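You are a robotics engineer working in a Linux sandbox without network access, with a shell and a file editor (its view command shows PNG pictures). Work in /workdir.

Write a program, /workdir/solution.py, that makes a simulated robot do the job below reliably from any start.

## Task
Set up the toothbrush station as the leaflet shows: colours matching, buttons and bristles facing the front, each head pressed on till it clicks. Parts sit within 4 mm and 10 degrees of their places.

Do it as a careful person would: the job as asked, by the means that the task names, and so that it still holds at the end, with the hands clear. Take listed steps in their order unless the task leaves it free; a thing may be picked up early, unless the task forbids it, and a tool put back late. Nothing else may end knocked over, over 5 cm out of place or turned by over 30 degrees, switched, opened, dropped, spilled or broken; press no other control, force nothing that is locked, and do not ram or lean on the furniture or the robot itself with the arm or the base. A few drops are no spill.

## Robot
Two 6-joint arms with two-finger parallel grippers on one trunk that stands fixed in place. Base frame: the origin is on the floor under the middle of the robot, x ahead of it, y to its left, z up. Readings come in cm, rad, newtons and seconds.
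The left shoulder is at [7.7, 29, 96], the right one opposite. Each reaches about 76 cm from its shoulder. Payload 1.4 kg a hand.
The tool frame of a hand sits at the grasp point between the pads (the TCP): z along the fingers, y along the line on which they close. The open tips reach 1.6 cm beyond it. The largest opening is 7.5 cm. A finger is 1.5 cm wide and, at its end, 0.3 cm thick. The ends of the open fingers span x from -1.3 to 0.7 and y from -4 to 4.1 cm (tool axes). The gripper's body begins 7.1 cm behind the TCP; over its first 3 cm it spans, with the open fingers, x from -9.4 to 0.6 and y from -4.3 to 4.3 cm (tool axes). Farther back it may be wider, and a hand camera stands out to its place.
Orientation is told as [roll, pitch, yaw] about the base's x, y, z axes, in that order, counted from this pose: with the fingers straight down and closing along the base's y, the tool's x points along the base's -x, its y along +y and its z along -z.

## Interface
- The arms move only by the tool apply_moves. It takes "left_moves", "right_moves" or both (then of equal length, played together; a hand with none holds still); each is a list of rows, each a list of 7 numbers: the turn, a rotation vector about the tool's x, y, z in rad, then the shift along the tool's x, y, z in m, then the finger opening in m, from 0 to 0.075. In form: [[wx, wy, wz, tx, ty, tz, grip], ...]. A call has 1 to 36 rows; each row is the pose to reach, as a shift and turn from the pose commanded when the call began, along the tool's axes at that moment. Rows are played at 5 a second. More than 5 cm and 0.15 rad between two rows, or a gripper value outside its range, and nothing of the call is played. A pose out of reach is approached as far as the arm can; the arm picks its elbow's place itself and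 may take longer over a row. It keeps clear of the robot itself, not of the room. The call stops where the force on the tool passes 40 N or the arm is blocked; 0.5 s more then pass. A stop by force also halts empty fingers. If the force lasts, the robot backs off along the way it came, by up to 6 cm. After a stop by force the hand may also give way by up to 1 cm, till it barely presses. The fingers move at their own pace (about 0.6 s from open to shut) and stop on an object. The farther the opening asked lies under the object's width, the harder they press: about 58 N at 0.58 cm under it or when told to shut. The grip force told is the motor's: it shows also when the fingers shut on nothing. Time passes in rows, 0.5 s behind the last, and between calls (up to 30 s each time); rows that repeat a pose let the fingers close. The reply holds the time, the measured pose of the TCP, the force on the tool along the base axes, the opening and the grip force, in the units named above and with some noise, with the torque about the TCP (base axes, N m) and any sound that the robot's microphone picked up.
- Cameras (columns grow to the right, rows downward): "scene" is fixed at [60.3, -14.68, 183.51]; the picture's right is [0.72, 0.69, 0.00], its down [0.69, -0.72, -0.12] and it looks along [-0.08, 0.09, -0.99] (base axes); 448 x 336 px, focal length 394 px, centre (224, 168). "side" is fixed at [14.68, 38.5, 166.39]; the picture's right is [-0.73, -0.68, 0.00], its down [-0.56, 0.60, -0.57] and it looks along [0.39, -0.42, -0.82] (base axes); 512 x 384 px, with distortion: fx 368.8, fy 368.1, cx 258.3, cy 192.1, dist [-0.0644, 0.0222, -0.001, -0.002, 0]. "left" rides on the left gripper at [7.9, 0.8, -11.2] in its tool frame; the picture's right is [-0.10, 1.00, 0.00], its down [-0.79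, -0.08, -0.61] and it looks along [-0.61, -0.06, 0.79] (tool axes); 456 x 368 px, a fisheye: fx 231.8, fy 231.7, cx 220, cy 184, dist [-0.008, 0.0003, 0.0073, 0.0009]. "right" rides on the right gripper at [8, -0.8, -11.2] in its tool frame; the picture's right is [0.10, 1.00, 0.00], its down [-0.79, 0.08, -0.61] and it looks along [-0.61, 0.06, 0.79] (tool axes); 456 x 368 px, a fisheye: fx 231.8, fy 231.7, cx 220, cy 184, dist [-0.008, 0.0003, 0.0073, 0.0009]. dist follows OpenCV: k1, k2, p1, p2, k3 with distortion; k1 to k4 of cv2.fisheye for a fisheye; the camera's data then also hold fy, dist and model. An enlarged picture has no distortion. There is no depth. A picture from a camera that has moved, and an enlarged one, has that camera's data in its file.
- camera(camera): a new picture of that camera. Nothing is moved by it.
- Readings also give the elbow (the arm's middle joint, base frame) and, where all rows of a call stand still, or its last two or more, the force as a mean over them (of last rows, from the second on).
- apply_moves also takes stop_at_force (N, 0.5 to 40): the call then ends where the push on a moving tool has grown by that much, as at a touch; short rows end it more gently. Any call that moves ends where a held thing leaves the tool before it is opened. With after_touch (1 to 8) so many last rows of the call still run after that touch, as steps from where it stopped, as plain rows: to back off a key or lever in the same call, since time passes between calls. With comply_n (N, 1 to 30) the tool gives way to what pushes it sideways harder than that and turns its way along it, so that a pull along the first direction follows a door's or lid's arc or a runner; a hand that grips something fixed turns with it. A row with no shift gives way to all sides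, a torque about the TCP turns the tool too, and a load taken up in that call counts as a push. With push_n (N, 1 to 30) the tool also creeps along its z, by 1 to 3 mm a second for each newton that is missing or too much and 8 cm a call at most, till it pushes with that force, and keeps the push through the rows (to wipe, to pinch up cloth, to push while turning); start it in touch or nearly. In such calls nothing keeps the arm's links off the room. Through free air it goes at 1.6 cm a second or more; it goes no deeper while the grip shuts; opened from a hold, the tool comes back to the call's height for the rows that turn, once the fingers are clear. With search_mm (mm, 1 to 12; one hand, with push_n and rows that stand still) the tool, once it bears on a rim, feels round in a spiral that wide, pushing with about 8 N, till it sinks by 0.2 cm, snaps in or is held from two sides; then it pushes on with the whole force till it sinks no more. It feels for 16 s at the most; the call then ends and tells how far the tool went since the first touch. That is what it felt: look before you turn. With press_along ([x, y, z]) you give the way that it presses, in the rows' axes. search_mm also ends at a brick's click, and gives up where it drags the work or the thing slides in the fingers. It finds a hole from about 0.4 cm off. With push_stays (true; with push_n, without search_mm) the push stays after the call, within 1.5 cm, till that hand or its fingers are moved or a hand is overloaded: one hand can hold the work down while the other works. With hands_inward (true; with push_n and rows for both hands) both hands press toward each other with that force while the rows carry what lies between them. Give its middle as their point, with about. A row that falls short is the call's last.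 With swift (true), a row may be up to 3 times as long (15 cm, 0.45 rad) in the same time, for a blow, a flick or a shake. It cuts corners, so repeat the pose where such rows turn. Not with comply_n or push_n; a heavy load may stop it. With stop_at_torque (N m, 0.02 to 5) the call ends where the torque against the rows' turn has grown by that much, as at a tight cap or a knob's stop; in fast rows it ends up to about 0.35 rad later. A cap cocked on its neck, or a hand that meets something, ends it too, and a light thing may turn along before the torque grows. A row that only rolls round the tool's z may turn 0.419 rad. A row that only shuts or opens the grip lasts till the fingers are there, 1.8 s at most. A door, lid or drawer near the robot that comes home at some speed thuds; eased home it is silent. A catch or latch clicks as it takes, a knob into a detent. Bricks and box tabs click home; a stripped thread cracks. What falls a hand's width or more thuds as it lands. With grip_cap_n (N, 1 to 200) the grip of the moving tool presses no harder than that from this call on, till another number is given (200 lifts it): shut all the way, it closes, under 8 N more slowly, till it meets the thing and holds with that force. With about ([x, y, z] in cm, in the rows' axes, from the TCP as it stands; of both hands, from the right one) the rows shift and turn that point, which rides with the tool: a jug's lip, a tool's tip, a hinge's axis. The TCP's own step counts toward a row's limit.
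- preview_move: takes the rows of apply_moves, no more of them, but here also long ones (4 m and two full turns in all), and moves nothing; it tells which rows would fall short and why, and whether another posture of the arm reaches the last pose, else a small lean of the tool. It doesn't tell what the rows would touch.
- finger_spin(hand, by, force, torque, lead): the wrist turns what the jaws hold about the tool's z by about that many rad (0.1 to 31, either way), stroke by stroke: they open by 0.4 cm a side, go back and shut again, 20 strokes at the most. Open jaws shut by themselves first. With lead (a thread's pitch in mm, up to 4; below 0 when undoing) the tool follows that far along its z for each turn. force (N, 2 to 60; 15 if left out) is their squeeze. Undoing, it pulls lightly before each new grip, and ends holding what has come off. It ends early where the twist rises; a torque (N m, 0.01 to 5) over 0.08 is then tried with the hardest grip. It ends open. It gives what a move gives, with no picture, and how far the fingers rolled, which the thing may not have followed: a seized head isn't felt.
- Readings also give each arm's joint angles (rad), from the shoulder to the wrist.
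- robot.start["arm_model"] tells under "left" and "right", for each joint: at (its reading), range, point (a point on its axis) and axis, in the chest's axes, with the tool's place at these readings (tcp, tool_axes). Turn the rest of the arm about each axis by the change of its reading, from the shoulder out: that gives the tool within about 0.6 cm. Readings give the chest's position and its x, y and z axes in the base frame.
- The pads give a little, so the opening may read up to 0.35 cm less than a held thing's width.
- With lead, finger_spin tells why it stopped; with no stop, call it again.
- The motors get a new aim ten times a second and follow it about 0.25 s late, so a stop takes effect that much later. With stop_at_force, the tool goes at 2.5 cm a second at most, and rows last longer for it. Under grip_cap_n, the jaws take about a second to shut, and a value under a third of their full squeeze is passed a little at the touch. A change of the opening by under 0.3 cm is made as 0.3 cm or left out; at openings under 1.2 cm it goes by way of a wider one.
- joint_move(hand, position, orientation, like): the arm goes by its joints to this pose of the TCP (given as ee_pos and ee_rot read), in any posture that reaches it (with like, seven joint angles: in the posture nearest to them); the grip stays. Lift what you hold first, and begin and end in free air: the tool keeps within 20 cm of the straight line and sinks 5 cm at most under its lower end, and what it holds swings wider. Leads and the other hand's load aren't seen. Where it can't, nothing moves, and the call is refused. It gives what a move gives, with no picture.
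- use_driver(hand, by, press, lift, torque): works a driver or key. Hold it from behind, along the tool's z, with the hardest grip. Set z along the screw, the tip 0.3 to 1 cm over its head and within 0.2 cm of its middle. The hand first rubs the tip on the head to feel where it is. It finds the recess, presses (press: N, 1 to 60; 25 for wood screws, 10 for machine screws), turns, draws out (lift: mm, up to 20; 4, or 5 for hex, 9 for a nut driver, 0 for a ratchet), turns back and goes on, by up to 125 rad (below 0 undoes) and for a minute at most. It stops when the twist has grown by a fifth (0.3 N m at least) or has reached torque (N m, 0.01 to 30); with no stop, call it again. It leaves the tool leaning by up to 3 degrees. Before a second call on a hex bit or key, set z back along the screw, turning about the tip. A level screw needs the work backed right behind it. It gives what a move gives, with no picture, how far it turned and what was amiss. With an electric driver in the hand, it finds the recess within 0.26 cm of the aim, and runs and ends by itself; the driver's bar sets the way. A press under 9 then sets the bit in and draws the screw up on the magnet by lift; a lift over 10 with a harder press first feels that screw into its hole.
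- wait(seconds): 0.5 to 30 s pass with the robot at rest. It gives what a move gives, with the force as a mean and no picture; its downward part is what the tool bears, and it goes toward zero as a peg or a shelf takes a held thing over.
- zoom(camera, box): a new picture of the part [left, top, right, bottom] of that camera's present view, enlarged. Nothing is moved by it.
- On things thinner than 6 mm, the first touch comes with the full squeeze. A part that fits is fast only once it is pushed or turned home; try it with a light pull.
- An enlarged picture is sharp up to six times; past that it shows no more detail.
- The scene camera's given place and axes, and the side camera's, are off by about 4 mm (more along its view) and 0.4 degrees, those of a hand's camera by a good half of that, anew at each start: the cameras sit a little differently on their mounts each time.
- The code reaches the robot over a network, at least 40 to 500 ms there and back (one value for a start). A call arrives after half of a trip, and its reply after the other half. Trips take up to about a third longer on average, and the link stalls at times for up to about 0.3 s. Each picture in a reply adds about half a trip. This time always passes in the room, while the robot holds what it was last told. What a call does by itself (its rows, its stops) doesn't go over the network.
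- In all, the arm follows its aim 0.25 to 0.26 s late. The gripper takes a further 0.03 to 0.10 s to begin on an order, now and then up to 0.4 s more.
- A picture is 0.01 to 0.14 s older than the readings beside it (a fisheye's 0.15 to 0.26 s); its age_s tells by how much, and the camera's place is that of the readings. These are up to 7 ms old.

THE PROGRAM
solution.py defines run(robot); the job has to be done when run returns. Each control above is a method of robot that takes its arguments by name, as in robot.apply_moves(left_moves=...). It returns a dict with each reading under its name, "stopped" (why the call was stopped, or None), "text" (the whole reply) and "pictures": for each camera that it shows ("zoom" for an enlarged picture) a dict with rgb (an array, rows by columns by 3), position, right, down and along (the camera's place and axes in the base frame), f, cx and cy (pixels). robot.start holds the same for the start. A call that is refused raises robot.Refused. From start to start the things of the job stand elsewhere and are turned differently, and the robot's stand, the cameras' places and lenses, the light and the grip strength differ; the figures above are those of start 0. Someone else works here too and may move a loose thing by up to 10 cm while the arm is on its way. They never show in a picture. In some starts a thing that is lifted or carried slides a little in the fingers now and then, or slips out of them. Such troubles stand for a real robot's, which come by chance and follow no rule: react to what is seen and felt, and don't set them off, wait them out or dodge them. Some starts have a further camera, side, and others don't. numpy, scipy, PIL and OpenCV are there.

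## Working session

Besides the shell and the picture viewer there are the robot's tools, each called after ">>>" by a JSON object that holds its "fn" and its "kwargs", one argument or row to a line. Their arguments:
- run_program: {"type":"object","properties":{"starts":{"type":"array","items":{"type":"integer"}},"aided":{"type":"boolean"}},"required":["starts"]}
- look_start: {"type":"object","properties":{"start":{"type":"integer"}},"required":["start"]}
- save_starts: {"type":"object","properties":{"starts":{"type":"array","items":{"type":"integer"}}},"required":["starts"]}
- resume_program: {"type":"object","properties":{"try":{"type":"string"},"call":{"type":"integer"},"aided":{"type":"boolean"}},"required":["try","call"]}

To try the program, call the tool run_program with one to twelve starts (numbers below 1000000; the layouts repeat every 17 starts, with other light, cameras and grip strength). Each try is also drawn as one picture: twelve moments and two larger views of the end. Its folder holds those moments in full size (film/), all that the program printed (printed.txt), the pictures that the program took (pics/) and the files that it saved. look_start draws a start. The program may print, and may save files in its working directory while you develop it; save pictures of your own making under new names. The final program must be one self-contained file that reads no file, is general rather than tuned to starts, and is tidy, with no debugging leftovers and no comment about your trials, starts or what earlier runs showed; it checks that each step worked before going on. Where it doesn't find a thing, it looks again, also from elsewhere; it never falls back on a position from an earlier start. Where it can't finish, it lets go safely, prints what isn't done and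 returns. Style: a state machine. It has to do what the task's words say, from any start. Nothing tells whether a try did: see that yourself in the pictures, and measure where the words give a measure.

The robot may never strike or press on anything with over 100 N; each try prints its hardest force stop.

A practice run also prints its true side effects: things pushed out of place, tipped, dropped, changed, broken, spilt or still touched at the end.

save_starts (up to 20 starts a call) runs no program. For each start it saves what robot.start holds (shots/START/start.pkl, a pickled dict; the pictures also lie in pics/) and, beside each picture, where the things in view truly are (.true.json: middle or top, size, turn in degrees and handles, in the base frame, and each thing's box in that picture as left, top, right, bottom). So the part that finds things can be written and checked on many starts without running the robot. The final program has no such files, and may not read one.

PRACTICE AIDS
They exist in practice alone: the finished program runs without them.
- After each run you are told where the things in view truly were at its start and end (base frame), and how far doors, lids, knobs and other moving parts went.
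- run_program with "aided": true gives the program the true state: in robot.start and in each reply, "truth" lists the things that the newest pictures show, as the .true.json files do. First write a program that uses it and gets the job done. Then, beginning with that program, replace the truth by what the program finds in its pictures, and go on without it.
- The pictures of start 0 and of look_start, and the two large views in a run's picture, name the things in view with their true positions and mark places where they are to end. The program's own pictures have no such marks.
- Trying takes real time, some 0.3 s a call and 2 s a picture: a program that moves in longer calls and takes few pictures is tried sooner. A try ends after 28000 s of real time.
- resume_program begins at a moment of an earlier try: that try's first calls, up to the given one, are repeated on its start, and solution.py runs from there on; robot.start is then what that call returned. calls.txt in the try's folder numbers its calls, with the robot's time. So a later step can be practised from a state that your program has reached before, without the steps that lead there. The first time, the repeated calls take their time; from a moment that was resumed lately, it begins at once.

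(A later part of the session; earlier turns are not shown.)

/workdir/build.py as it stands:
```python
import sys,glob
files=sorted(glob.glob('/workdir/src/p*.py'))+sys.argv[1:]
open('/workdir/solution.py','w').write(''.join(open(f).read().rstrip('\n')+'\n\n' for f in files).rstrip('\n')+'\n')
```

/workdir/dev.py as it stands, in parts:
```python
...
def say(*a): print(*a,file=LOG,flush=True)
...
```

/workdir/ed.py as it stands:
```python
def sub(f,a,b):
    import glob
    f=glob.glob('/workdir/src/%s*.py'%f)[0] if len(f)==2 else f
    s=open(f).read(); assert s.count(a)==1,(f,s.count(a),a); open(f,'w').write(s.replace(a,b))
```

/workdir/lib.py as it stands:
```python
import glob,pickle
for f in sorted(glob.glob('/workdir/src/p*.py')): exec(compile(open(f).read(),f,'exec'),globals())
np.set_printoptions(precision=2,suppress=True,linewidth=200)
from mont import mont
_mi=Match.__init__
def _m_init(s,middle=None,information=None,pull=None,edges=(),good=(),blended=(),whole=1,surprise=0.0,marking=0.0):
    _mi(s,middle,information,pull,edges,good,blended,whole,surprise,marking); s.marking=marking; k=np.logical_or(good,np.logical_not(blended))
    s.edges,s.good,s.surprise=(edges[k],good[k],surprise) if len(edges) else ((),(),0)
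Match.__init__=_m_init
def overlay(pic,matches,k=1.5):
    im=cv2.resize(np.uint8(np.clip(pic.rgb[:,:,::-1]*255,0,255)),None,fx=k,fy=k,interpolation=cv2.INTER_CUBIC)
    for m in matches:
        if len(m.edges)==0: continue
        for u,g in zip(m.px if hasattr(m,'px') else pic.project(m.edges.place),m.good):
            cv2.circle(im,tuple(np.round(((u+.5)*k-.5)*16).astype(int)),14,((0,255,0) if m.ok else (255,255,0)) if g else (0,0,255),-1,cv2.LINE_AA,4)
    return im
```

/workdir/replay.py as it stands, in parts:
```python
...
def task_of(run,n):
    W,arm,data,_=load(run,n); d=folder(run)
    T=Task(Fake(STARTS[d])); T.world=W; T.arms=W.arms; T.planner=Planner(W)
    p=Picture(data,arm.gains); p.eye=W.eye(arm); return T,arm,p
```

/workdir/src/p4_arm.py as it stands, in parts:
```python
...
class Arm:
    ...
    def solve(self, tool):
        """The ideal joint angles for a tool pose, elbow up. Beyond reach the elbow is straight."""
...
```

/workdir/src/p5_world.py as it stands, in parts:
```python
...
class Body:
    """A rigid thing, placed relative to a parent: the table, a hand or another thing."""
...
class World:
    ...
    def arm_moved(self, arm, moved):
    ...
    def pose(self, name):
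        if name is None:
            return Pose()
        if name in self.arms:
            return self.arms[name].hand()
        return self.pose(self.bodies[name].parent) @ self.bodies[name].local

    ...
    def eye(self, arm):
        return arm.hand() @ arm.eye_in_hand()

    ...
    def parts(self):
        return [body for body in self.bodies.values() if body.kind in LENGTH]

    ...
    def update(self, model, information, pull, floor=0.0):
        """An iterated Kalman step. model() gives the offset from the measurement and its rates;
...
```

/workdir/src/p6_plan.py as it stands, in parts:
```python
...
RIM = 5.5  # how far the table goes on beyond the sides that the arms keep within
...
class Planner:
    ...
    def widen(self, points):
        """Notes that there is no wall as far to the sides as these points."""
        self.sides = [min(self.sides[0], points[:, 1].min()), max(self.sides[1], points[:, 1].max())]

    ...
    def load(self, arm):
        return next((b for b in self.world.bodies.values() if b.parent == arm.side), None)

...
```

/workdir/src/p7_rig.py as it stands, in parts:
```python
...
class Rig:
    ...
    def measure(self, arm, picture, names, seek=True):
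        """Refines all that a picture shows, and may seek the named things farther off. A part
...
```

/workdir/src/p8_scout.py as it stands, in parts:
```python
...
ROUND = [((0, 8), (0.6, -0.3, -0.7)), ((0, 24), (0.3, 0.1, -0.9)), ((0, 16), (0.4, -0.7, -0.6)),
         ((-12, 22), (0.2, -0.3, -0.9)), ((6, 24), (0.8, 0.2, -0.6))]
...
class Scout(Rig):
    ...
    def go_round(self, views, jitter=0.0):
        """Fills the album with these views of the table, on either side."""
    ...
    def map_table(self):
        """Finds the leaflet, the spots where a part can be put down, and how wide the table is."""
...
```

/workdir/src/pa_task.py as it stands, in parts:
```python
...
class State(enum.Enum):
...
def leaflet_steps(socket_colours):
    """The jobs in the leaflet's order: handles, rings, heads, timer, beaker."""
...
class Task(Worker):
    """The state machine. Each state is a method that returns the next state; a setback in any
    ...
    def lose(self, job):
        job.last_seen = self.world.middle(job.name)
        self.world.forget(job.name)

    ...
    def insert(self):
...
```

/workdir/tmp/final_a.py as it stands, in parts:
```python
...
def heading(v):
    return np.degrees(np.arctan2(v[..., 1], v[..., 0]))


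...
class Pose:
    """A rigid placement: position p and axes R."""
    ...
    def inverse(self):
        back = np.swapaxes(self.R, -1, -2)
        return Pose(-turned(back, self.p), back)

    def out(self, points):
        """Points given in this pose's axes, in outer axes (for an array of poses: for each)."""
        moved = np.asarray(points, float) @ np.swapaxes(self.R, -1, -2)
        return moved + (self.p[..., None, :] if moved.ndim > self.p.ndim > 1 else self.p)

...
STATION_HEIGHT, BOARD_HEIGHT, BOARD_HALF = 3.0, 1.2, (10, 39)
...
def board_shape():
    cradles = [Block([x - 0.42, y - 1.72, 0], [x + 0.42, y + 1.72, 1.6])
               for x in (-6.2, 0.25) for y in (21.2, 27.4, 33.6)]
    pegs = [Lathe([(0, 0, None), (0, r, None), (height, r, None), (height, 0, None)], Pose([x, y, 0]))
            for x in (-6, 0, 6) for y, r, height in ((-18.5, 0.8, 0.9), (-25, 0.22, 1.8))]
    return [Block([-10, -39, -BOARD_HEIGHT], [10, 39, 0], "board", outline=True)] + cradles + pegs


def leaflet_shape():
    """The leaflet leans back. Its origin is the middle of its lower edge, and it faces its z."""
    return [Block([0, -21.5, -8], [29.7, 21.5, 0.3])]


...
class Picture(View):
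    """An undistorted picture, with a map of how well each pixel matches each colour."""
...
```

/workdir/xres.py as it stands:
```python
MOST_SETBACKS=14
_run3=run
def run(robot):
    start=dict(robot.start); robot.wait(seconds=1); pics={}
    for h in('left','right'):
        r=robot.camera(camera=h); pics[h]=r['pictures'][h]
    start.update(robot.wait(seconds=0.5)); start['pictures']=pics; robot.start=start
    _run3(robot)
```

View /workdir/tmp/m.png

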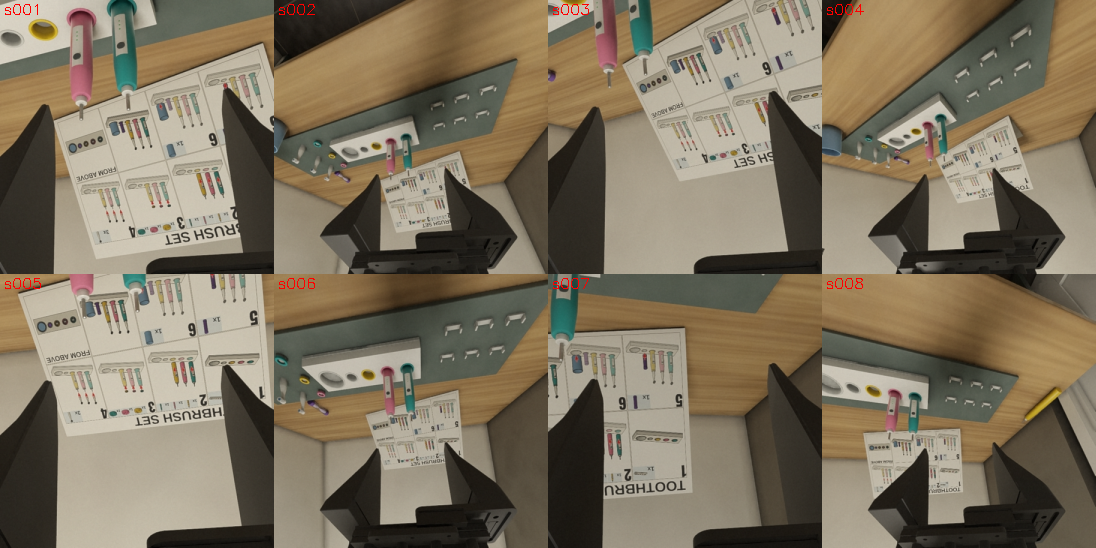

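```bash
cd /workdir; grep -n "^== PLAN\|plan \|^v0[456]" runs/034_start123/log.txt | cut -c1-90 | head -50; cat > mkres.py <<'E'
# mkres.py run pic lostname : writes xres.py, which resumes with the world of a dev snapshot
import sys,pickle,base64,zlib,glob
a=sys.argv[1].split(':'); d=glob.glob('runs/%03d_start%s'%(int(a[0]),a[1]))[0]
snap=pickle.load(open(d+'/s%03d.pkl'%int(sys.argv[2]),'rb'))[3]
open('xres.py','w').write('''MOST_SETBACKS=14
import base64,zlib
SNAP=pickle.loads(zlib.decompress(base64.b64decode(%r)))
_run3=run
def run(robot):
    start=dict(robot.start); robot.wait(seconds=1); pics={}
    for h in('left','right'):
        r=robot.camera(camera=h); pics[h]=r['pictures'][h]
    start.update(robot.wait(seconds=0.5)); start['pictures']=pics; robot.start=start
    _run3(robot)
def _survey(self):
    W=self.world; c=SNAP['cov'].astype(float); W.cov=(c+c.T)/2; W.slots=SNAP['slots']; W.bodies={}
    for h,(q,e,o) in SNAP['arms'].items(): self.arms[h].errors=e; W.arm_moved(self.arms[h],self.arms[h].q-q)
    self.steps=leaflet_steps([b[2] for b in SNAP['bodies'] if b[0]=='station'][0]); self.jobs=sum(self.steps,[]); parts={j.name:j.part for j in self.jobs}
    S=dict(station=station_shape,board=lambda c:board_shape(),table=lambda c:[],leaflet=lambda c:leaflet_shape())
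    for name,kind,colour,parent,p,R,sure in SNAP['bodies']:
        b=parts.get(name) or Body(name,kind,S[kind](colour),colour); b.parent,b.local,b.sure,b.lead=parent,Pose(p,R),sure,30; W.bodies[name]=b
    for j in self.jobs:
        if j.name==%r: self.lose(j)
    self.planner.widen(W.pose('station').out([(0,s*(BOARD_HALF[1]+4),0) for s in(-1,1)]))
    self.go_round(ROUND); self.map_table(); self.album=[]; say('sides',self.planner.sides)
    return State.CHOOSE
Task.survey=_survey
'''%(base64.b64encode(zlib.compress(pickle.dumps(snap))).decode(),sys.argv[3]))
E
```

```text
131:== PLAN #92  cpu41 real92
132:   plan pH left h5.4 p95 y0 (array([34.2 , 15.27, 75.06]), array([0.99, 0.01, 0.14]))
148:v040 #107 l f367 hand 0.17 0.23 station:0.93/2/43 board:1.00/1/17 *pH:0.94/2/175 tH:0.
153:v041 #110 l f273 hand 0.05 0.28 station:1.00/2/56 board:0.88/1/17 *pH:0.93/1/135 tH:0.
176:v042 #124 l f420 hand 0.15 0.29 station:0.84/2/37 board:0.95/1/21 *pH:1.00/1/183 tH:1.
178:== PLAN #124  cpu52 real124
179:   plan pH left h6.6 p75 y10 None
183:v043 #127 l f385 hand 0.17 0.25 station:0.88/2/16 board:1.00/1/15 *pH:1.00/1/216 pH d[
187:v044 #131 l f322 hand 0.11 0.08 *pH:0.94/2/185 pH d[0. 0. 0.] T[-1  0  1] yaw -52/-1 t
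193:v045 #137 l f297 hand 0.07 0.18 station:1.00/2/41 board:0.88/2/17 *pH:0.98/1/113 tH:0.
200:v046 #141 l f283 hand 0.18 0.22 *station:0.91/2/194 *pH:0.95/1/122 pH d[ 1.6 -1.1 -0.9
201:v047 #142 r f545 hand 0.21 0.14 *station:1.00/2/140 board:1.00/2/70 *pH:0.95/1/100 tH:
247:v048 #165 l f407 hand 0.07 0.08 *station:0.00/0/0 *pH:0.98/1/203 pH d[ 0.4 -0.6  0.2] 
248:v049 #166 r f654 hand 0.07 0.06 *station:1.00/1/155 board:1.00/1/60 *pH:0.97/1/106 tH:
250:== PLAN #166  cpu55 real158
251:   plan tH left h5.4 p95 y0 (array([33.41, 16.55, 75.19]), array([0.99, 0.01, 0.13]))
256:v050 #170 l f452 hand 0.06 0.09 board:1.00/1/12 *tH:0.97/1/238 yH:1.00/1/131 tH d[ 0. 
260:v051 #174 l f407 hand 0.05 0.09 *tH:0.76/1/237 yH:0.96/2/50 tH d[-0. -0.  0.] T[-1  0 
264:v052 #178 l f371 hand 0.13 0.17 board:1.00/3/17 *tH:0.75/3/166 yH:0.99/3/147 tH d[ 0.7
269:v053 #181 l f271 hand 0.05 0.27 station:1.00/1/44 board:0.88/2/16 *tH:0.77/1/123 yH:0.
294:v054 #196 l f421 hand 0.13 0.17 station:0.84/1/25 board:1.00/1/22 *tH:1.00/2/186 tH d[
296:== PLAN #196  cpu63 real185
297:   plan tH left h6.6 p75 y0 None
301:v055 #199 l f381 hand 0.11 0.25 board:1.00/2/13 *tH:0.98/2/216 tH d[-0.2 -0.1  0. ] T[
305:v056 #203 l f323 hand 0.07 0.04 *tH:0.80/2/187 tH d[ 0.   0.  -0.1] T[-1  0  1] yaw -4
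311:v057 #209 l f301 hand 0.08 0.16 station:1.00/2/28 board:0.92/2/12 *tH:0.88/1/100 tH d[
318:v058 #213 l f284 hand 0.04 0.27 *station:0.82/2/108 *tH:0.98/1/122 pH:0.86/1/133 tH d[
319:v059 #214 r f547 hand 0.24 0.27 *station:0.81/2/108 board:1.00/2/62 *tH:1.00/2/66 pH:0
355:v060 #232 l f407 hand 0.08 0.13 *station:0.00/0/0 *tH:0.99/1/204 pH:0.98/1/130 tH d[0.
356:v061 #233 r f647 hand 0.01 0.05 *station:0.98/1/121 board:1.00/1/39 *tH:0.98/1/57 pH:0
358:== PLAN #233  cpu67 real213
359:   plan yH left h6.1 p120 y0 (array([ 32.89, -16.26,  75.26]), array([0.99, 0.01, 0.12
364:v062 #237 l f527 hand 0.12 0.27 board:1.00/2/19 *yH:0.98/2/257 yH d[ 0.  -0.1  0.1] T[
368:v063 #241 l f481 hand 0.01 0.05 board:1.00/0/12 *yH:0.94/2/218 yH d[ 0. -0.  0.] T[-1 
375:v064 #248 l f419 hand 0.07 0.12 board:1.00/2/18 *yH:0.97/1/153 yH d[-0.7 -0.1 -0.6] T[
381:v065 #252 l f318 hand 0.03 0.35 station:1.00/1/38 *yH:0.90/1/116 beaker:0.74/2/54 head
405:v066 #267 r f439 hand 0.06 0.18 board:1.00/1/13 *yH:1.00/1/200 beaker:0.63/3/51 ring-t
407:== PLAN #267  cpu79 real250
408:   plan yH right h6.6 p70 y0 None
412:v067 #270 r f404 hand 0.15 0.17 *yH:1.00/2/221 beaker:0.76/2/38 head-t:1.00/1/13 yH d[
416:v068 #274 r f321 hand 0.14 0.09 *yH:0.97/3/181 beaker:0.61/1/36 yH d[-0.   0.1 -0. ] T
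423:v069 #281 r f302 hand 0.14 0.16 station:1.00/2/24 *yH:0.99/7/106 beaker:0.71/2/48 head
492:== PLAN #316  cpu84 real288
493:   plan ring-t right h1.5 p45 y0 None
577:== PLAN #368  cpu90 real333
578:   plan ring-y right h1.6 p35 y-60 None
645:== PLAN #412  cpu95 real368
646:   plan ring-p right h1.6 p40 y-130 None
712:== PLAN #455  cpu99 real401
713:   plan head-t right h3.0 p55 y70 None
```

```bash
cd /workdir; python3 mkres.py 34:123 62 "yellow handle"; python3 build.py dev.py xres.py
```

```text
(no output)
```

>>> {"fn": "resume_program", "kwargs": {
  "try": "033_start123",
  "call": 262,
  "aided": true
}}

```text
start 123: the program ran to its end; ended at 1646 s after 766 calls; force stops 0; side effects: none; picture: runs/037_start123/film.png
truly, at the start (base frame, cm): toothbrush handle middle [53.0, 26.4, 77.0], turned -90.0 degrees; name ring middle [47.0, -19.5, 76.5], turned -90.0 degrees; toothbrush handle middle [53.0, 20.2, 77.0], turned -90.0 degrees; name ring middle [59.0, -19.5, 76.5], turned -90.0 degrees; toothbrush handle middle [53.0, 32.6, 77.0], turned -90.0 degrees; name ring middle [53.0, -19.5, 76.5], turned -90.0 degrees; sand timer middle [68.0, -27.9, 75.1], turned 89.0 degrees; rinsing beaker middle [38.8, -26.3, 78.4], turned 46.0 degrees; brush head middle [58.8, -26.0, 78.9], turned -80.0 degrees; brush head middle [52.8, -26.0, 78.9], turned -98.0 degrees; brush head middle [46.8, -26.0, 78.9], turned -86.0 degrees; toothbrush station middle [52.0, -1.0, 76.7], turned -90.0 degrees; toothbrush board middle [53.0, -1.0, 75.4], turned -90.0 degrees
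truly, at the end (base frame, cm): toothbrush handle middle [52.6, 9.4, 84.3], turned -89.0 degrees; name ring middle [52.7, 9.4, 90.1], turned -43.0 degrees; toothbrush handle middle [52.6, 4.2, 84.3], turned -90.0 degrees; name ring middle [52.5, 4.2, 90.1], turned -35.0 degrees; toothbrush handle middle [52.6, -1.0, 84.3], turned -89.0 degrees; name ring middle [52.5, -1.0, 90.1], turned -19.0 degrees; sand timer middle [52.6, -5.5, 80.5], turned 111.0 degrees; rinsing beaker middle [52.7, -11.0, 80.6], turned 53.0 degrees; brush head middle [52.4, -1.0, 94.2], turned -90.0 degrees; brush head middle [52.4, 4.2, 94.2], turned -95.0 degrees; brush head middle [52.4, 9.4, 94.2], turned -85.0 degrees; bathroom door middle [5.0, 66.9, 99.9], turned to 0.0 degrees (shut 0.0, open 100.0)
truly, parts that move: bathroom door turns from 0 (shut) to 100 (open) degrees: 0 at the start, 0 to 0 on the way, 0 at the end
The station is set up.
```

```bash
cd /workdir; sed -n '/^sides/,/plan ring/p' runs/037_start123/log.txt | grep -v "^      off" | cut -c1-175 | head -120; grep -E "^v.*\*head-.:" runs/037_start123/log.txt | sed -E 's/^(v[0-9]+ #[0-9]+ .).*\*(head-.:[0-9./]+).* head-. d\[[^]]*\] (T[^y]*yaw [-0-9/]+ tilt [0-9/]+).*/\1 \2 \3/' | cut -c1-100; grep "plan head" runs/037_start123/log.txt
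```

```text
sides [np.float64(-54.83622329794352), np.float64(53.26318804583899)]
== SEARCH #42 yH cpu13 real38
  #43 t512 l n12 d32.93 g7.50  [ 28.71  43.03 105.  ] F [ 0.1  0.1 -0.7] op 7.5 0.1   
  #44 t516 r n16 d44.12 g7.50  [ 38.11   8.96 105.96] F [-2.  -2.4 -1.2] op 7.5 0.0   
  #45 t518 r n1 d0.00 g0.00 {'seconds': 0.7} [ 38.12   8.96 105.97] F [-1.4 -2.6 -1.1] op 7.5 0.1   
v021 #46 r f214 hand 0.18 0.33 *station:1.00/2/44 board:0.77/3/30 tH:0.77/1/60 pH:0.86/1/65 
v022 #47 r f846 hand 0.08 0.12 *station:0.00/0/0 board:1.00/2/55 
  #48 t521 r n8 d17.68 g7.50  [34.07 21.15 93.92] F [-0.2 -1.9  1.1] op 7.5 0.0   
  #49 t522 r n1 d0.00 g0.00 {'seconds': 0.7} [34.11 21.17 93.93] F [-1.1 -0.9 -0.5] op 7.5 0.1   
v023 #50 r f212 hand 0.22 0.19 *station:1.00/1/19 board:0.93/2/27 tH:0.96/2/69 
v024 #51 r f599 hand 0.04 0.11 *station:0.00/0/0 board:1.00/1/47 
  #52 t529 r n25 d65.21 g7.50  [ 28.97 -42.85 104.83] F [ 0.6 -0.7  0.4] op 7.5 0.0   
  #53 t533 l n15 d23.90 g7.50  [47.21 38.09 91.86] F [-2.3  0.2 -0.7] op 7.5 0.0   
  #54 t534 r n1 d0.00 g0.00 {'seconds': 0.7} [ 28.95 -42.8  104.81] F [0.6 0.  1.3] op 7.5 0.1   
v025 #55 l f212 hand 0.09 0.25 *station:1.00/2/23 board:0.96/2/49 beaker:0.91/1/34 ring-t:0.67/1/12 head-t:0.73/1/15 
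v026 #56 l f435 hand 0.08 0.04 *station:0.00/0/0 board:0.94/3/34 
  #57 t538 l n14 d9.27 g7.50  [46.47 28.81 92.  ] F [ 2.5 -0.5  0.4] op 7.5 0.0   
  #58 t540 r n1 d0.00 g0.00 {'seconds': 0.7} [ 28.94 -42.79 104.81] F [ 0.6 -0.3 -0.1] op 7.5 0.0   
v027 #59 l f212 hand 0.10 0.06 *station:1.00/1/15 board:0.96/2/28 
v028 #60 l f411 hand 0.02 0.04 *station:0.00/0/0 board:0.97/1/34 
    yH False [48.7  53.   75.92] [-1.    0.02  0.  ] [-0.01 -0.75 -0.66]
== SEARCH #60 yH cpu18 real54
  #61 t545 l n13 d12.02 g7.50  [44.61 40.43 89.3 ] F [-2.3 -0.6 -0.4] op 7.5 0.1   
  #62 t546 r n1 d0.00 g0.00 {'seconds': 0.7} [ 28.93 -42.78 104.81] F [0.3 0.2 0.1] op 7.5 0.1   
v029 #63 l f498 hand 0.32 0.26 *yH:0.97/4/115 yH d[20.1  5.6 -3.6] T[-4 -1  2] yaw -89/178 tilt 92/90
  #64 t554 l n24 d10.10 g7.50  [53.32 44.85 89.5 ] F [-2.3 -0.9 -0.4] op 7.5 0.1   
  #65 t555 r n1 d0.00 g0.00 {'seconds': 0.7} [ 28.91 -42.77 104.81] F [ 0.  -0.7  0. ] op 7.5 0.1   
v030 #66 l f523 hand 0.14 0.15 *yH:0.88/3/125 yH d[ 1.6  1.5 -1.6] T[-2  1  1] yaw -87/178 tilt 91/90
  #67 t561 l n15 d29.53 g7.50  [ 28.54  43.01 105.46] F [-0.1  0.9  0.6] op 7.5 0.0   
    yH True [50.76 53.71 75.41] [ 1.   -0.01 -0.02] [ 0.01 -0.19  0.98]
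== PLAN #67  cpu22 real64
   plan yH left h2.5 p110 y-180 (array([32.47, 15.48, 75.34]), array([0.99, 0.01, 0.12]))
== FETCH #67 yH cpu32 real75
  #68 t578 l n18 d17.21 g3.80 {'stop_at_force': 18} [39.08 49.39 93.56] F [-0.5  0.6  0. ] op 3.8 0.1   
  #69 t585 l n17 d15.03 g3.80 {'stop_at_force': 18} [44.66 52.71 80.03] F [-0.4  0.6  0.1] op 3.8 0.1   
  #70 t587 r n1 d0.00 g0.00 {'seconds': 0.7} [ 28.89 -42.75 104.84] F [-0.1  0.1  0.3] op 7.5 0.0   
v031 #71 l f667 hand 0.15 0.16 *yH:0.99/3/185 yH d[ 0.5 -0.5  0.5] T[-2  0  1] yaw -91/178 tilt 91/90
  #72 t590 l n3 d0.99 g3.80  [45.08 52.78 79.09] F [-2.7 -0.5  1.5] op 3.8 0.0   
  #73 t592 l n6 d3.49 g3.80 {'stop_at_force': 18} [46.06 53.25 75.9 ] F [-3.7 -0.7  4. ] op 3.8 0.0   
  #74 t593 r n1 d0.00 g0.00 {'seconds': 0.7} [ 28.88 -42.74 104.85] F [0.3 0.2 0.3] op 7.5 0.0   
v032 #75 l f642 hand 0.00 0.00 *yH:0.96/1/199 yH d[0. 0. 0.] T[-2  0  1] yaw -91/178 tilt 91/90
  #76 t595 l n2 d0.44 g3.80  [46.07 53.22 75.91] F [-0.6  0.7  3.8] op 3.78 0.0   
  #77 t596 l n2 d0.67 g3.80  [46.06 53.29 75.9 ] F [-1.5 -0.6  4.5] op 3.8 0.0   
  #78 t597 l n2 d0.10 g3.80  [46.11 53.22 75.86] F [-6.  -0.7  6.2] op 3.8 0.0   
  #79 t598 l n2 d0.00 g0.00 {'grip_cap_n': 35} [46.63 53.37 75.86] F [-3.3 -2.2  4.1] op 2.52 31.5   
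  #80 t600 l n7 d3.42 g0.00  [46.66 53.33 78.91] F [ 1.2  0.3 -1.9] op 2.52 31.5   
  #81 t601 r n1 d0.00 g0.00 {'seconds': 0.7} [ 28.88 -42.73 104.85] F [ 0.4 -0.6 -0.2] op 7.5 0.0   
v033 #82 l f558 hand 0.05 0.06 *yH:0.96/2/113 yH d[ 0.9 -0.5 -0.3] T[-1  1  4] yaw -92/178 tilt 90/90
   held [ 0.66 -0.36  2.67] planned [0.76 0.   2.52] [  0.34   0.32 -25.71]
== STAGE #82 yH cpu36 real92
  #83 t613 l n24 d20.10 g0.00 {'stop_at_force': 18} [47.03 33.07 80.82] F [ 2.5 -0.6 -2. ] op 2.52 31.4   
  #84 t623 l n23 d21.26 g0.00 {'stop_at_force': 18} [35.76 15.35 79.29] F [ 0.9 -0.1 -2.5] op 2.52 31.6   
  #85 t624 r n1 d0.00 g0.00 {'seconds': 0.7} [ 28.86 -42.72 104.85] F [-0.1 -0.7 -0.2] op 7.5 0.0   
v034 #86 l f416 hand 0.09 0.06 station:0.98/1/55 board:1.00/1/16 *yH:1.00/0/85 yH d[-0.4  0.3 -0.1] T[-2  1  1] yaw -104/-177 tilt 83/83
  #87 t628 l n6 d2.55 g0.00 {'stop_at_force': 15} [35.81 15.41 77.  ] F [-0.3 -0.2  0.4] op 2.52 31.4   
  #88 t629 l n2 d0.20 g0.00  [35.76 15.39 76.83] F [-0.3 -0.7 -0.4] op 2.52 31.6   
  #89 t630 l n2 d0.20 g0.00  [35.73 15.42 76.6 ] F [-0.1  0.6  0. ] op 2.52 31.9   
  #90 t631 l n2 d0.19 g0.00  [35.8  15.37 76.46] F [0.2 0.8 0.5] op 2.52 31.5   
  #91 t632 l n2 d0.26 g0.00  [35.74 15.44 76.29] F [ 0.6  0.9 -0.2] op 2.52 31.8   
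  #92 t633 l n2 d0.19 g0.00  [35.73 15.46 76.11] F [-0.8  0.5  4.5] op 2.52 31.8   
  #93 t634 l n2 d0.21 g0.00  [35.79 15.5  76.07] F [-6.7  1.7 10.6] op 2.52 31.1   
  #94 t635 l n2 d0.22 g0.00  [35.79 15.49 76.04] F [-5.7  1.5 16.2] op 2.52 31.5   
  #95 t636 l n2 d0.45 g0.00  [35.85 15.49 76.14] F [-2.4  1.2  5.8] op 2.52 31.3   
  #96 t638 l n2 d0.00 g3.80 {'grip_cap_n': 200} [35.85 15.49 76.16] F [-0.3  0.  -0.1] op 3.8 0.2   
  #97 t640 l n7 d4.82 g3.80  [33.82 15.46 80.26] F [ 1.2 -0.3 -0.7] op 3.8 0.1   
== SEARCH #97 yH cpu38 real113
  #98 t643 l n14 d9.04 g3.80  [40.62 15.31 86.5 ] F [-2.   0.8 -0.7] op 3.8 0.1   
  #99 t645 r n1 d0.00 g0.00 {'seconds': 0.7} [ 28.85 -42.71 104.85] F [ 0.7 -0.9 -0.6] op 7.5 0.0   
v035 #100 l f385 hand 0.11 0.19 station:1.00/2/39 board:0.87/0/15 *yH:0.98/1/122 tH:0.71/1/28 yH d[ 2.8 -1.1  1.3] T[0 0 1] yaw 92/-177 tilt 84/83
  #101 t654 l n28 d1.96 g3.80  [41.87 13.74 86.43] F [-2.1  1.6 -0.3] op 3.8 0.0   
  #102 t656 r n1 d0.00 g0.00 {'seconds': 0.7} [ 28.85 -42.71 104.85] F [0.6 1.  0.6] op 7.5 0.1   
v036 #103 l f412 hand 0.18 0.28 station:1.00/2/17 board:1.00/1/35 *yH:0.95/0/132 yH d[-0.1 -0.1 -0.1] T[-1  0  1] yaw -92/-177 tilt 83/83
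  #104 t661 l n14 d37.08 g3.80  [ 28.47  42.99 105.13] F [ 2.  -0.2  0.8] op 3.8 0.1   
  #105 t666 r n24 d62.70 g7.50  [38.18 16.56 87.13] F [-0.7 -1.7  0.2] op 7.5 0.2   
  #106 t668 r n1 d0.00 g0.00 {'seconds': 0.7} [38.18 16.52 87.08] F [0.7 0.6 0.9] op 7.5 0.0   
v037 #107 r f479 hand 0.16 0.10 station:0.98/2/42 board:1.00/1/14 *yH:0.94/1/144 yH d[-0.2  0.2  0.1] T[-1  0  1] yaw 114/-177 tilt 83/83
    yH True [40.86 15.52 76.42] [0.99 0.01 0.12] [-0.12  0.26  0.96]
== PLAN #107  cpu45 real131
   plan yH left h7.6 p70 y-180 None
== FETCH #107 yH cpu57 real143
  #108 t687 r n24 d62.47 g7.50  [ 28.59 -42.66 104.73] F [1.4 0.5 0.7] op 7.5 0.1   
  #109 t690 l n14 d38.66 g4.30  [42.02 16.72 80.63] F [-3.   0.2  0.4] op 4.32 0.0   
  #110 t692 r n1 d0.00 g0.00 {'seconds': 0.7} [ 28.58 -42.63 104.7 ] F [ 0.5  0.3 -0.8] op 7.5 0.1   
v038 #111 l f365 hand 0.06 0.11 station:1.00/1/24 board:0.93/0/14 *yH:1.00/1/143 yH d[-0.1  0.1  0.1] T[-1  0  1] yaw 94/-177 tilt 83/83
  #112 t695 l n3 d0.85 g4.30  [41.63 16.27 79.98] F [-2.3  1.3 -0.3] op 4.32 0.1   
  #113 t697 l n6 d3.47 g4.30 {'stop_at_force': 18} [40.82 15.35 76.69] F [-1.4  0.6  0. ] op 4.32 0.1   
  #114 t698 r n1 d0.00 g0.00 {'seconds': 0.7} [ 28.58 -42.63 104.71] F [ 0.3 -0.1 -0.2] op 7.5 0.0   
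v039 #115 l f300 hand 0.07 0.12 station:0.96/2/28 *yH:0.91/1/124 yH d[ 0.  0. -0.] T[-1  0  1] yaw 94/-177 tilt 83/83
  #116 t700 l n2 d0.63 g4.30  [40.5  15.41 76.83] F [-0.5 -0.6  0.9] op 4.32 0.0   
  #117 t701 l n2 d0.73 g4.30  [40.83 15.31 76.73] F [0.7 0.3 0.6] op 4.32 0.0   
  #118 t702 l n2 d0.59 g4.30  [40.5  15.39 76.8 ] F [ 3.1 -0.6 -0.5] op 4.32 0.1   
  #119 t703 l n2 d0.00 g0.00 {'grip_cap_n': 35} [40.53 15.35 76.86] F [ 0.3  0.5 -0.3] op 2.52 30.4   
  #120 t705 l n7 d3.30 g0.00  [40.52 15.46 79.86] F [ 0.6  0.2 -1.9] op 2.52 30.0   
  #121 t707 r n1 d0.00 g0.00 {'seconds': 0.7} [ 28.57 -42.62 104.72] F [ 0.7 -0.5  0.1] op 7.5 0.1   
v040 #122 l f289 hand 0.09 0.14 station:1.00/2/39 board:1.00/1/19 *yH:0.90/1/69 yH d[ 0.  -0.3 -0.6] T[-1  1  1] yaw 94/-176 tilt 83/82
   held [0.32 0.3  7.33] planned [0.28 0.   7.6 ] [ 0.29 -0.75 43.35]
== CARRY #122 yH cpu61 real163
  #123 t715 l n22 d21.75 g0.00  [52.39 -0.88 86.36] F [-2.3  1.5 -0.2] op 2.52 30.2   
  #124 t720 r n19 d39.29 g7.50  [ 48.72 -11.87  91.53] F [-0.8  0.6  1.3] op 7.5 0.0   
== ALIGN #124 yH cpu63 real172
  #125 t721 r n1 d0.00 g0.00 {'seconds': 0.7} [ 48.73 -11.86  91.52] F [ 0.2 -1.  -0.1] op 7.5 0.0   
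v041 #126 l f284 hand 0.23 0.09 *station:0.99/3/113 *yH:0.88/1/66 pH:0.98/2/166 timer:0.71/2/14 yH d[ 0.9 -3.1 -0.9] T[ 3 -1 -1] yaw 179/-160 tilt 1/1
v042 #127 r f558 hand 0.17 0.12 *station:0.93/2/123 board:1.00/1/74 *yH:0.92/1/105 yH d[-2.   0.6  0.3] T[ 0 -1  0] yaw -95/-160 tilt 1/1
   misfit [0.22 3.12 0.8 ] [-1.34 -1.76 31.16] doubt 0.56  True
== INSERT #127 yH cpu66 real178
  #128 t726 l n2 d0.73 g0.00  [52.74 -0.55 86.1 ] F [-1.9  0.  -1. ] op 2.52 29.8   
  #129 t727 l n2 d0.44 g0.00  [52.82 -0.74 86.26] F [-0.3  0.4  0.2] op 2.52 30.3   
  #130 t728 l n2 d0.63 g0.00  [52.68 -0.73 85.92] F [-0.2  0.  -0.4] op 2.52 29.9   
  #131 t729 l n2 d0.28 g0.00  [52.75 -0.58 85.57] F [-2.4  1.5 -0.1] op 2.52 30.2   
  #132 t730 l n2 d0.81 g0.00  [52.66 -0.67 86.24] F [ 0.5 -0.9 -2. ] op 2.52 30.5   
  #133 t731 l n2 d0.30 g0.00  [52.67 -0.7  86.2 ] F [-0.7  0.1 -0.4] op 2.52 30.0   
  #134 t732 l n2 d0.19 g0.00  [52.72 -0.62 85.98] F [-2.3  1.6 -0.7] op 2.52 29.8   
  #135 t733 l n2 d0.21 g0.00  [52.81 -0.68 85.85] F [-0.3 -0.5  1.1] op 2.52 29.9   
  #136 t734 l n2 d0.71 g0.00  [52.73 -0.67 85.57] F [ 0.   0.6 -0.5] op 2.52 30.0   
  #137 t735 l n2 d0.23 g0.00  [52.62 -0.7  85.21] F [-2.5  1.1  0.9] op 2.52 30.1   
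  #138 t736 l n2 d0.44 g0.00  [52.76 -0.7  85.04] F [-0.3  0.9  1.8] op 2.52 30.3   
  #139 t737 l n2 d0.34 g0.00  [52.77 -0.7  85.01] F [-4.1  0.7  4.1] op 2.52 29.9   
  #140 t738 l n2 d0.36 g0.00  [52.89 -0.82 84.99] F [-3.8  2.7  4. ] op 2.52 30.3   
  #141 t740 l n7 d2.15 g0.00  [52.72 -0.63 86.5 ] F [ 0.6 -0.1 -1.7] op 2.52 30.8   
   misfit [0.13 3.17 0.52] [ 0.04  1.3  31.71] doubt 0.92  True
v097 #448 r head-t:0.97/2/155 T[2 0 0] yaw 4/4 tilt 0/0
v098 #452 r head-t:0.92/2/159 T[2 0 0] yaw 4/4 tilt 0/0
v099 #459 r head-t:0.98/5/48 T[ 1 -1  1] yaw 2/6 tilt 2/3
v100 #463 r head-t:1.00/3/46 T[ 2 -1  1] yaw -2/4 tilt 1/1
v101 #464 l head-t:0.95/3/113 T[2 0 1] yaw -2/4 tilt 1/1
v102 #467 r head-t:1.00/1/49 T[ 2 -1  0] yaw -0/5 tilt 0/0
v103 #468 l head-t:0.96/2/111 T[ 2 -1  0] yaw 0/5 tilt 0/0
v104 #491 r head-t:0.99/4/174 T[ 2 -1  0] yaw 6/5 tilt 0/1
v105 #492 l head-t:0.98/2/181 T[2 0 0] yaw 5/5 tilt 0/1
v107 #500 r head-p:0.95/2/155 T[2 0 0] yaw -8/-8 tilt 0/0
v108 #504 r head-p:0.89/1/149 T[2 0 0] yaw -8/-8 tilt 0/0
v109 #509 r head-p:0.96/4/55 T[ 0 -1  0] yaw -8/-5 tilt 1/2
v110 #513 r head-p:0.95/2/43 T[ 2 -1  1] yaw 0/4 tilt 0/1
v111 #514 l head-p:0.87/3/102 T[ 3 -1  1] yaw -0/4 tilt 1/1
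v112 #517 r head-p:1.00/1/47 T[ 2 -1  1] yaw 0/4 tilt 0/0
v113 #518 l head-p:0.92/2/105 T[ 2 -1  1] yaw 9/4 tilt 0/0
v114 #521 r head-p:0.94/1/50 T[ 2 -1  1] yaw -0/-6 tilt 0/0
v115 #522 l head-p:0.90/2/105 T[ 2 -1  1] yaw -1/-6 tilt 0/0
v116 #546 r head-p:0.96/3/174 T[ 2 -2  0] yaw -3/-5 tilt 0/1
v117 #547 l head-p:0.95/2/184 T[ 2 -2  0] yaw -3/-5 tilt 1/1
v119 #555 r head-y:0.92/1/173 T[2 0 0] yaw 10/10 tilt 0/0
v120 #559 r head-y:0.93/2/152 T[2 0 0] yaw 10/10 tilt 0/0
v121 #565 r head-y:0.93/3/45 T[1 0 1] yaw 10/9 tilt 1/0
v122 #569 r head-y:0.96/1/51 T[ 2 -1  0] yaw -1/0 tilt 1/1
v123 #570 l head-y:1.00/2/21 T[ 3 -1  0] yaw -1/0 tilt 1/1
v124 #596 r head-y:0.91/2/198 T[2 0 0] yaw 0/0 tilt 1/0
v125 #597 l head-y:0.93/2/125 T[2 0 0] yaw 0/0 tilt 0/0
v158 #748 l head-t:0.98/2/129 T[ 3 -1  0] yaw 5/5 tilt 0/0
v159 #751 l head-p:0.92/3/130 T[2 0 0] yaw -4/-5 tilt 1/0
v160 #755 r head-y:0.95/2/131 T[2 0 0] yaw 0/0 tilt 0/0
   plan head-t right h3.4 p55 y60 None
   plan head-p right h3.4 p55 y30 None
   plan head-y right h2.5 p35 y10 None
```

```bash
cd /workdir; python3 - <<'E'
from ed import sub
sub('p5','(0.03, 0.11), (19, 7)','(0.03, 0.11), (19, 10)')
E
cat > tmp/r118.py <<'E'
import sys; sys.path.insert(0,'.')
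from replay import *
import json
T,arm,p=task_of('34:118',91); W=T.world; name='head for the teal handle'; b=W.bodies[name]; b.lead=30; b.gripped=b.local
def pic(n,side):
    d=json.load(open('runs/033_start118/pics/%d_zoom.json'%n)); d['rgb']=cv2.imread('runs/033_start118/pics/%d_zoom.png'%n)[:,:,::-1].copy()
    a=W.arms[side]; p=Picture(d,a.gains); q=a.solve(p.eye@a.mount.inverse()); W.arm_moved(a,q-a.q); a.q=q; p.eye=W.eye(a); return a,p
for n,side in((442,'left'),(443,'right'),(446,'left'),(447,'right')):
    a,p=pic(n,side); m=T.measure(a,p,[name,'teal handle'])[0]
    print(n,side,'%.2f'%m.quality,m.ok,'yaw %.0f'%heading((W.pose('station').inverse()@W.pose(name)).R[:,0]))
E
python3 tmp/r118.py
```

```text
442 left 0.98 True yaw -0
443 right 0.85 True yaw 33
446 left 0.98 True yaw 28
447 right 0.99 True yaw 28
```

```bash
cd /workdir; cp -r src tmp/src_038; python3 build.py dev.py x5.py
cat sm.py | head -40
```

```text
# sm.py run : one-line summaries of all starts of a run
import sys,glob,re
for d in sorted(glob.glob('/workdir/runs/%03d_start*'%int(sys.argv[1])),key=lambda d:int(d.split('start')[1])):
    L=open(d+'/log.txt').read(); n=int(d.split('start')[1]); out=[]
    for l in L.split('\n'):
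        if l.startswith('   plan'): w=l.split(); out.append('%s/%s%s'%(w[1],w[2][0],'' if w[6]=='None' else '*'))
        elif 'SETBACK' in l: out.append('!['+('drop' if 'left the tool' in l else l[13:60])+']')
        elif 'Error' in l: out.append(l)
    print(n,'(L%d)'%(n%17),' '.join(out),'| searches',L.count('== SEARCH'),'aligns',L.count('== ALIGN'),'|',L.strip().split('\n')[-1][:40])
```

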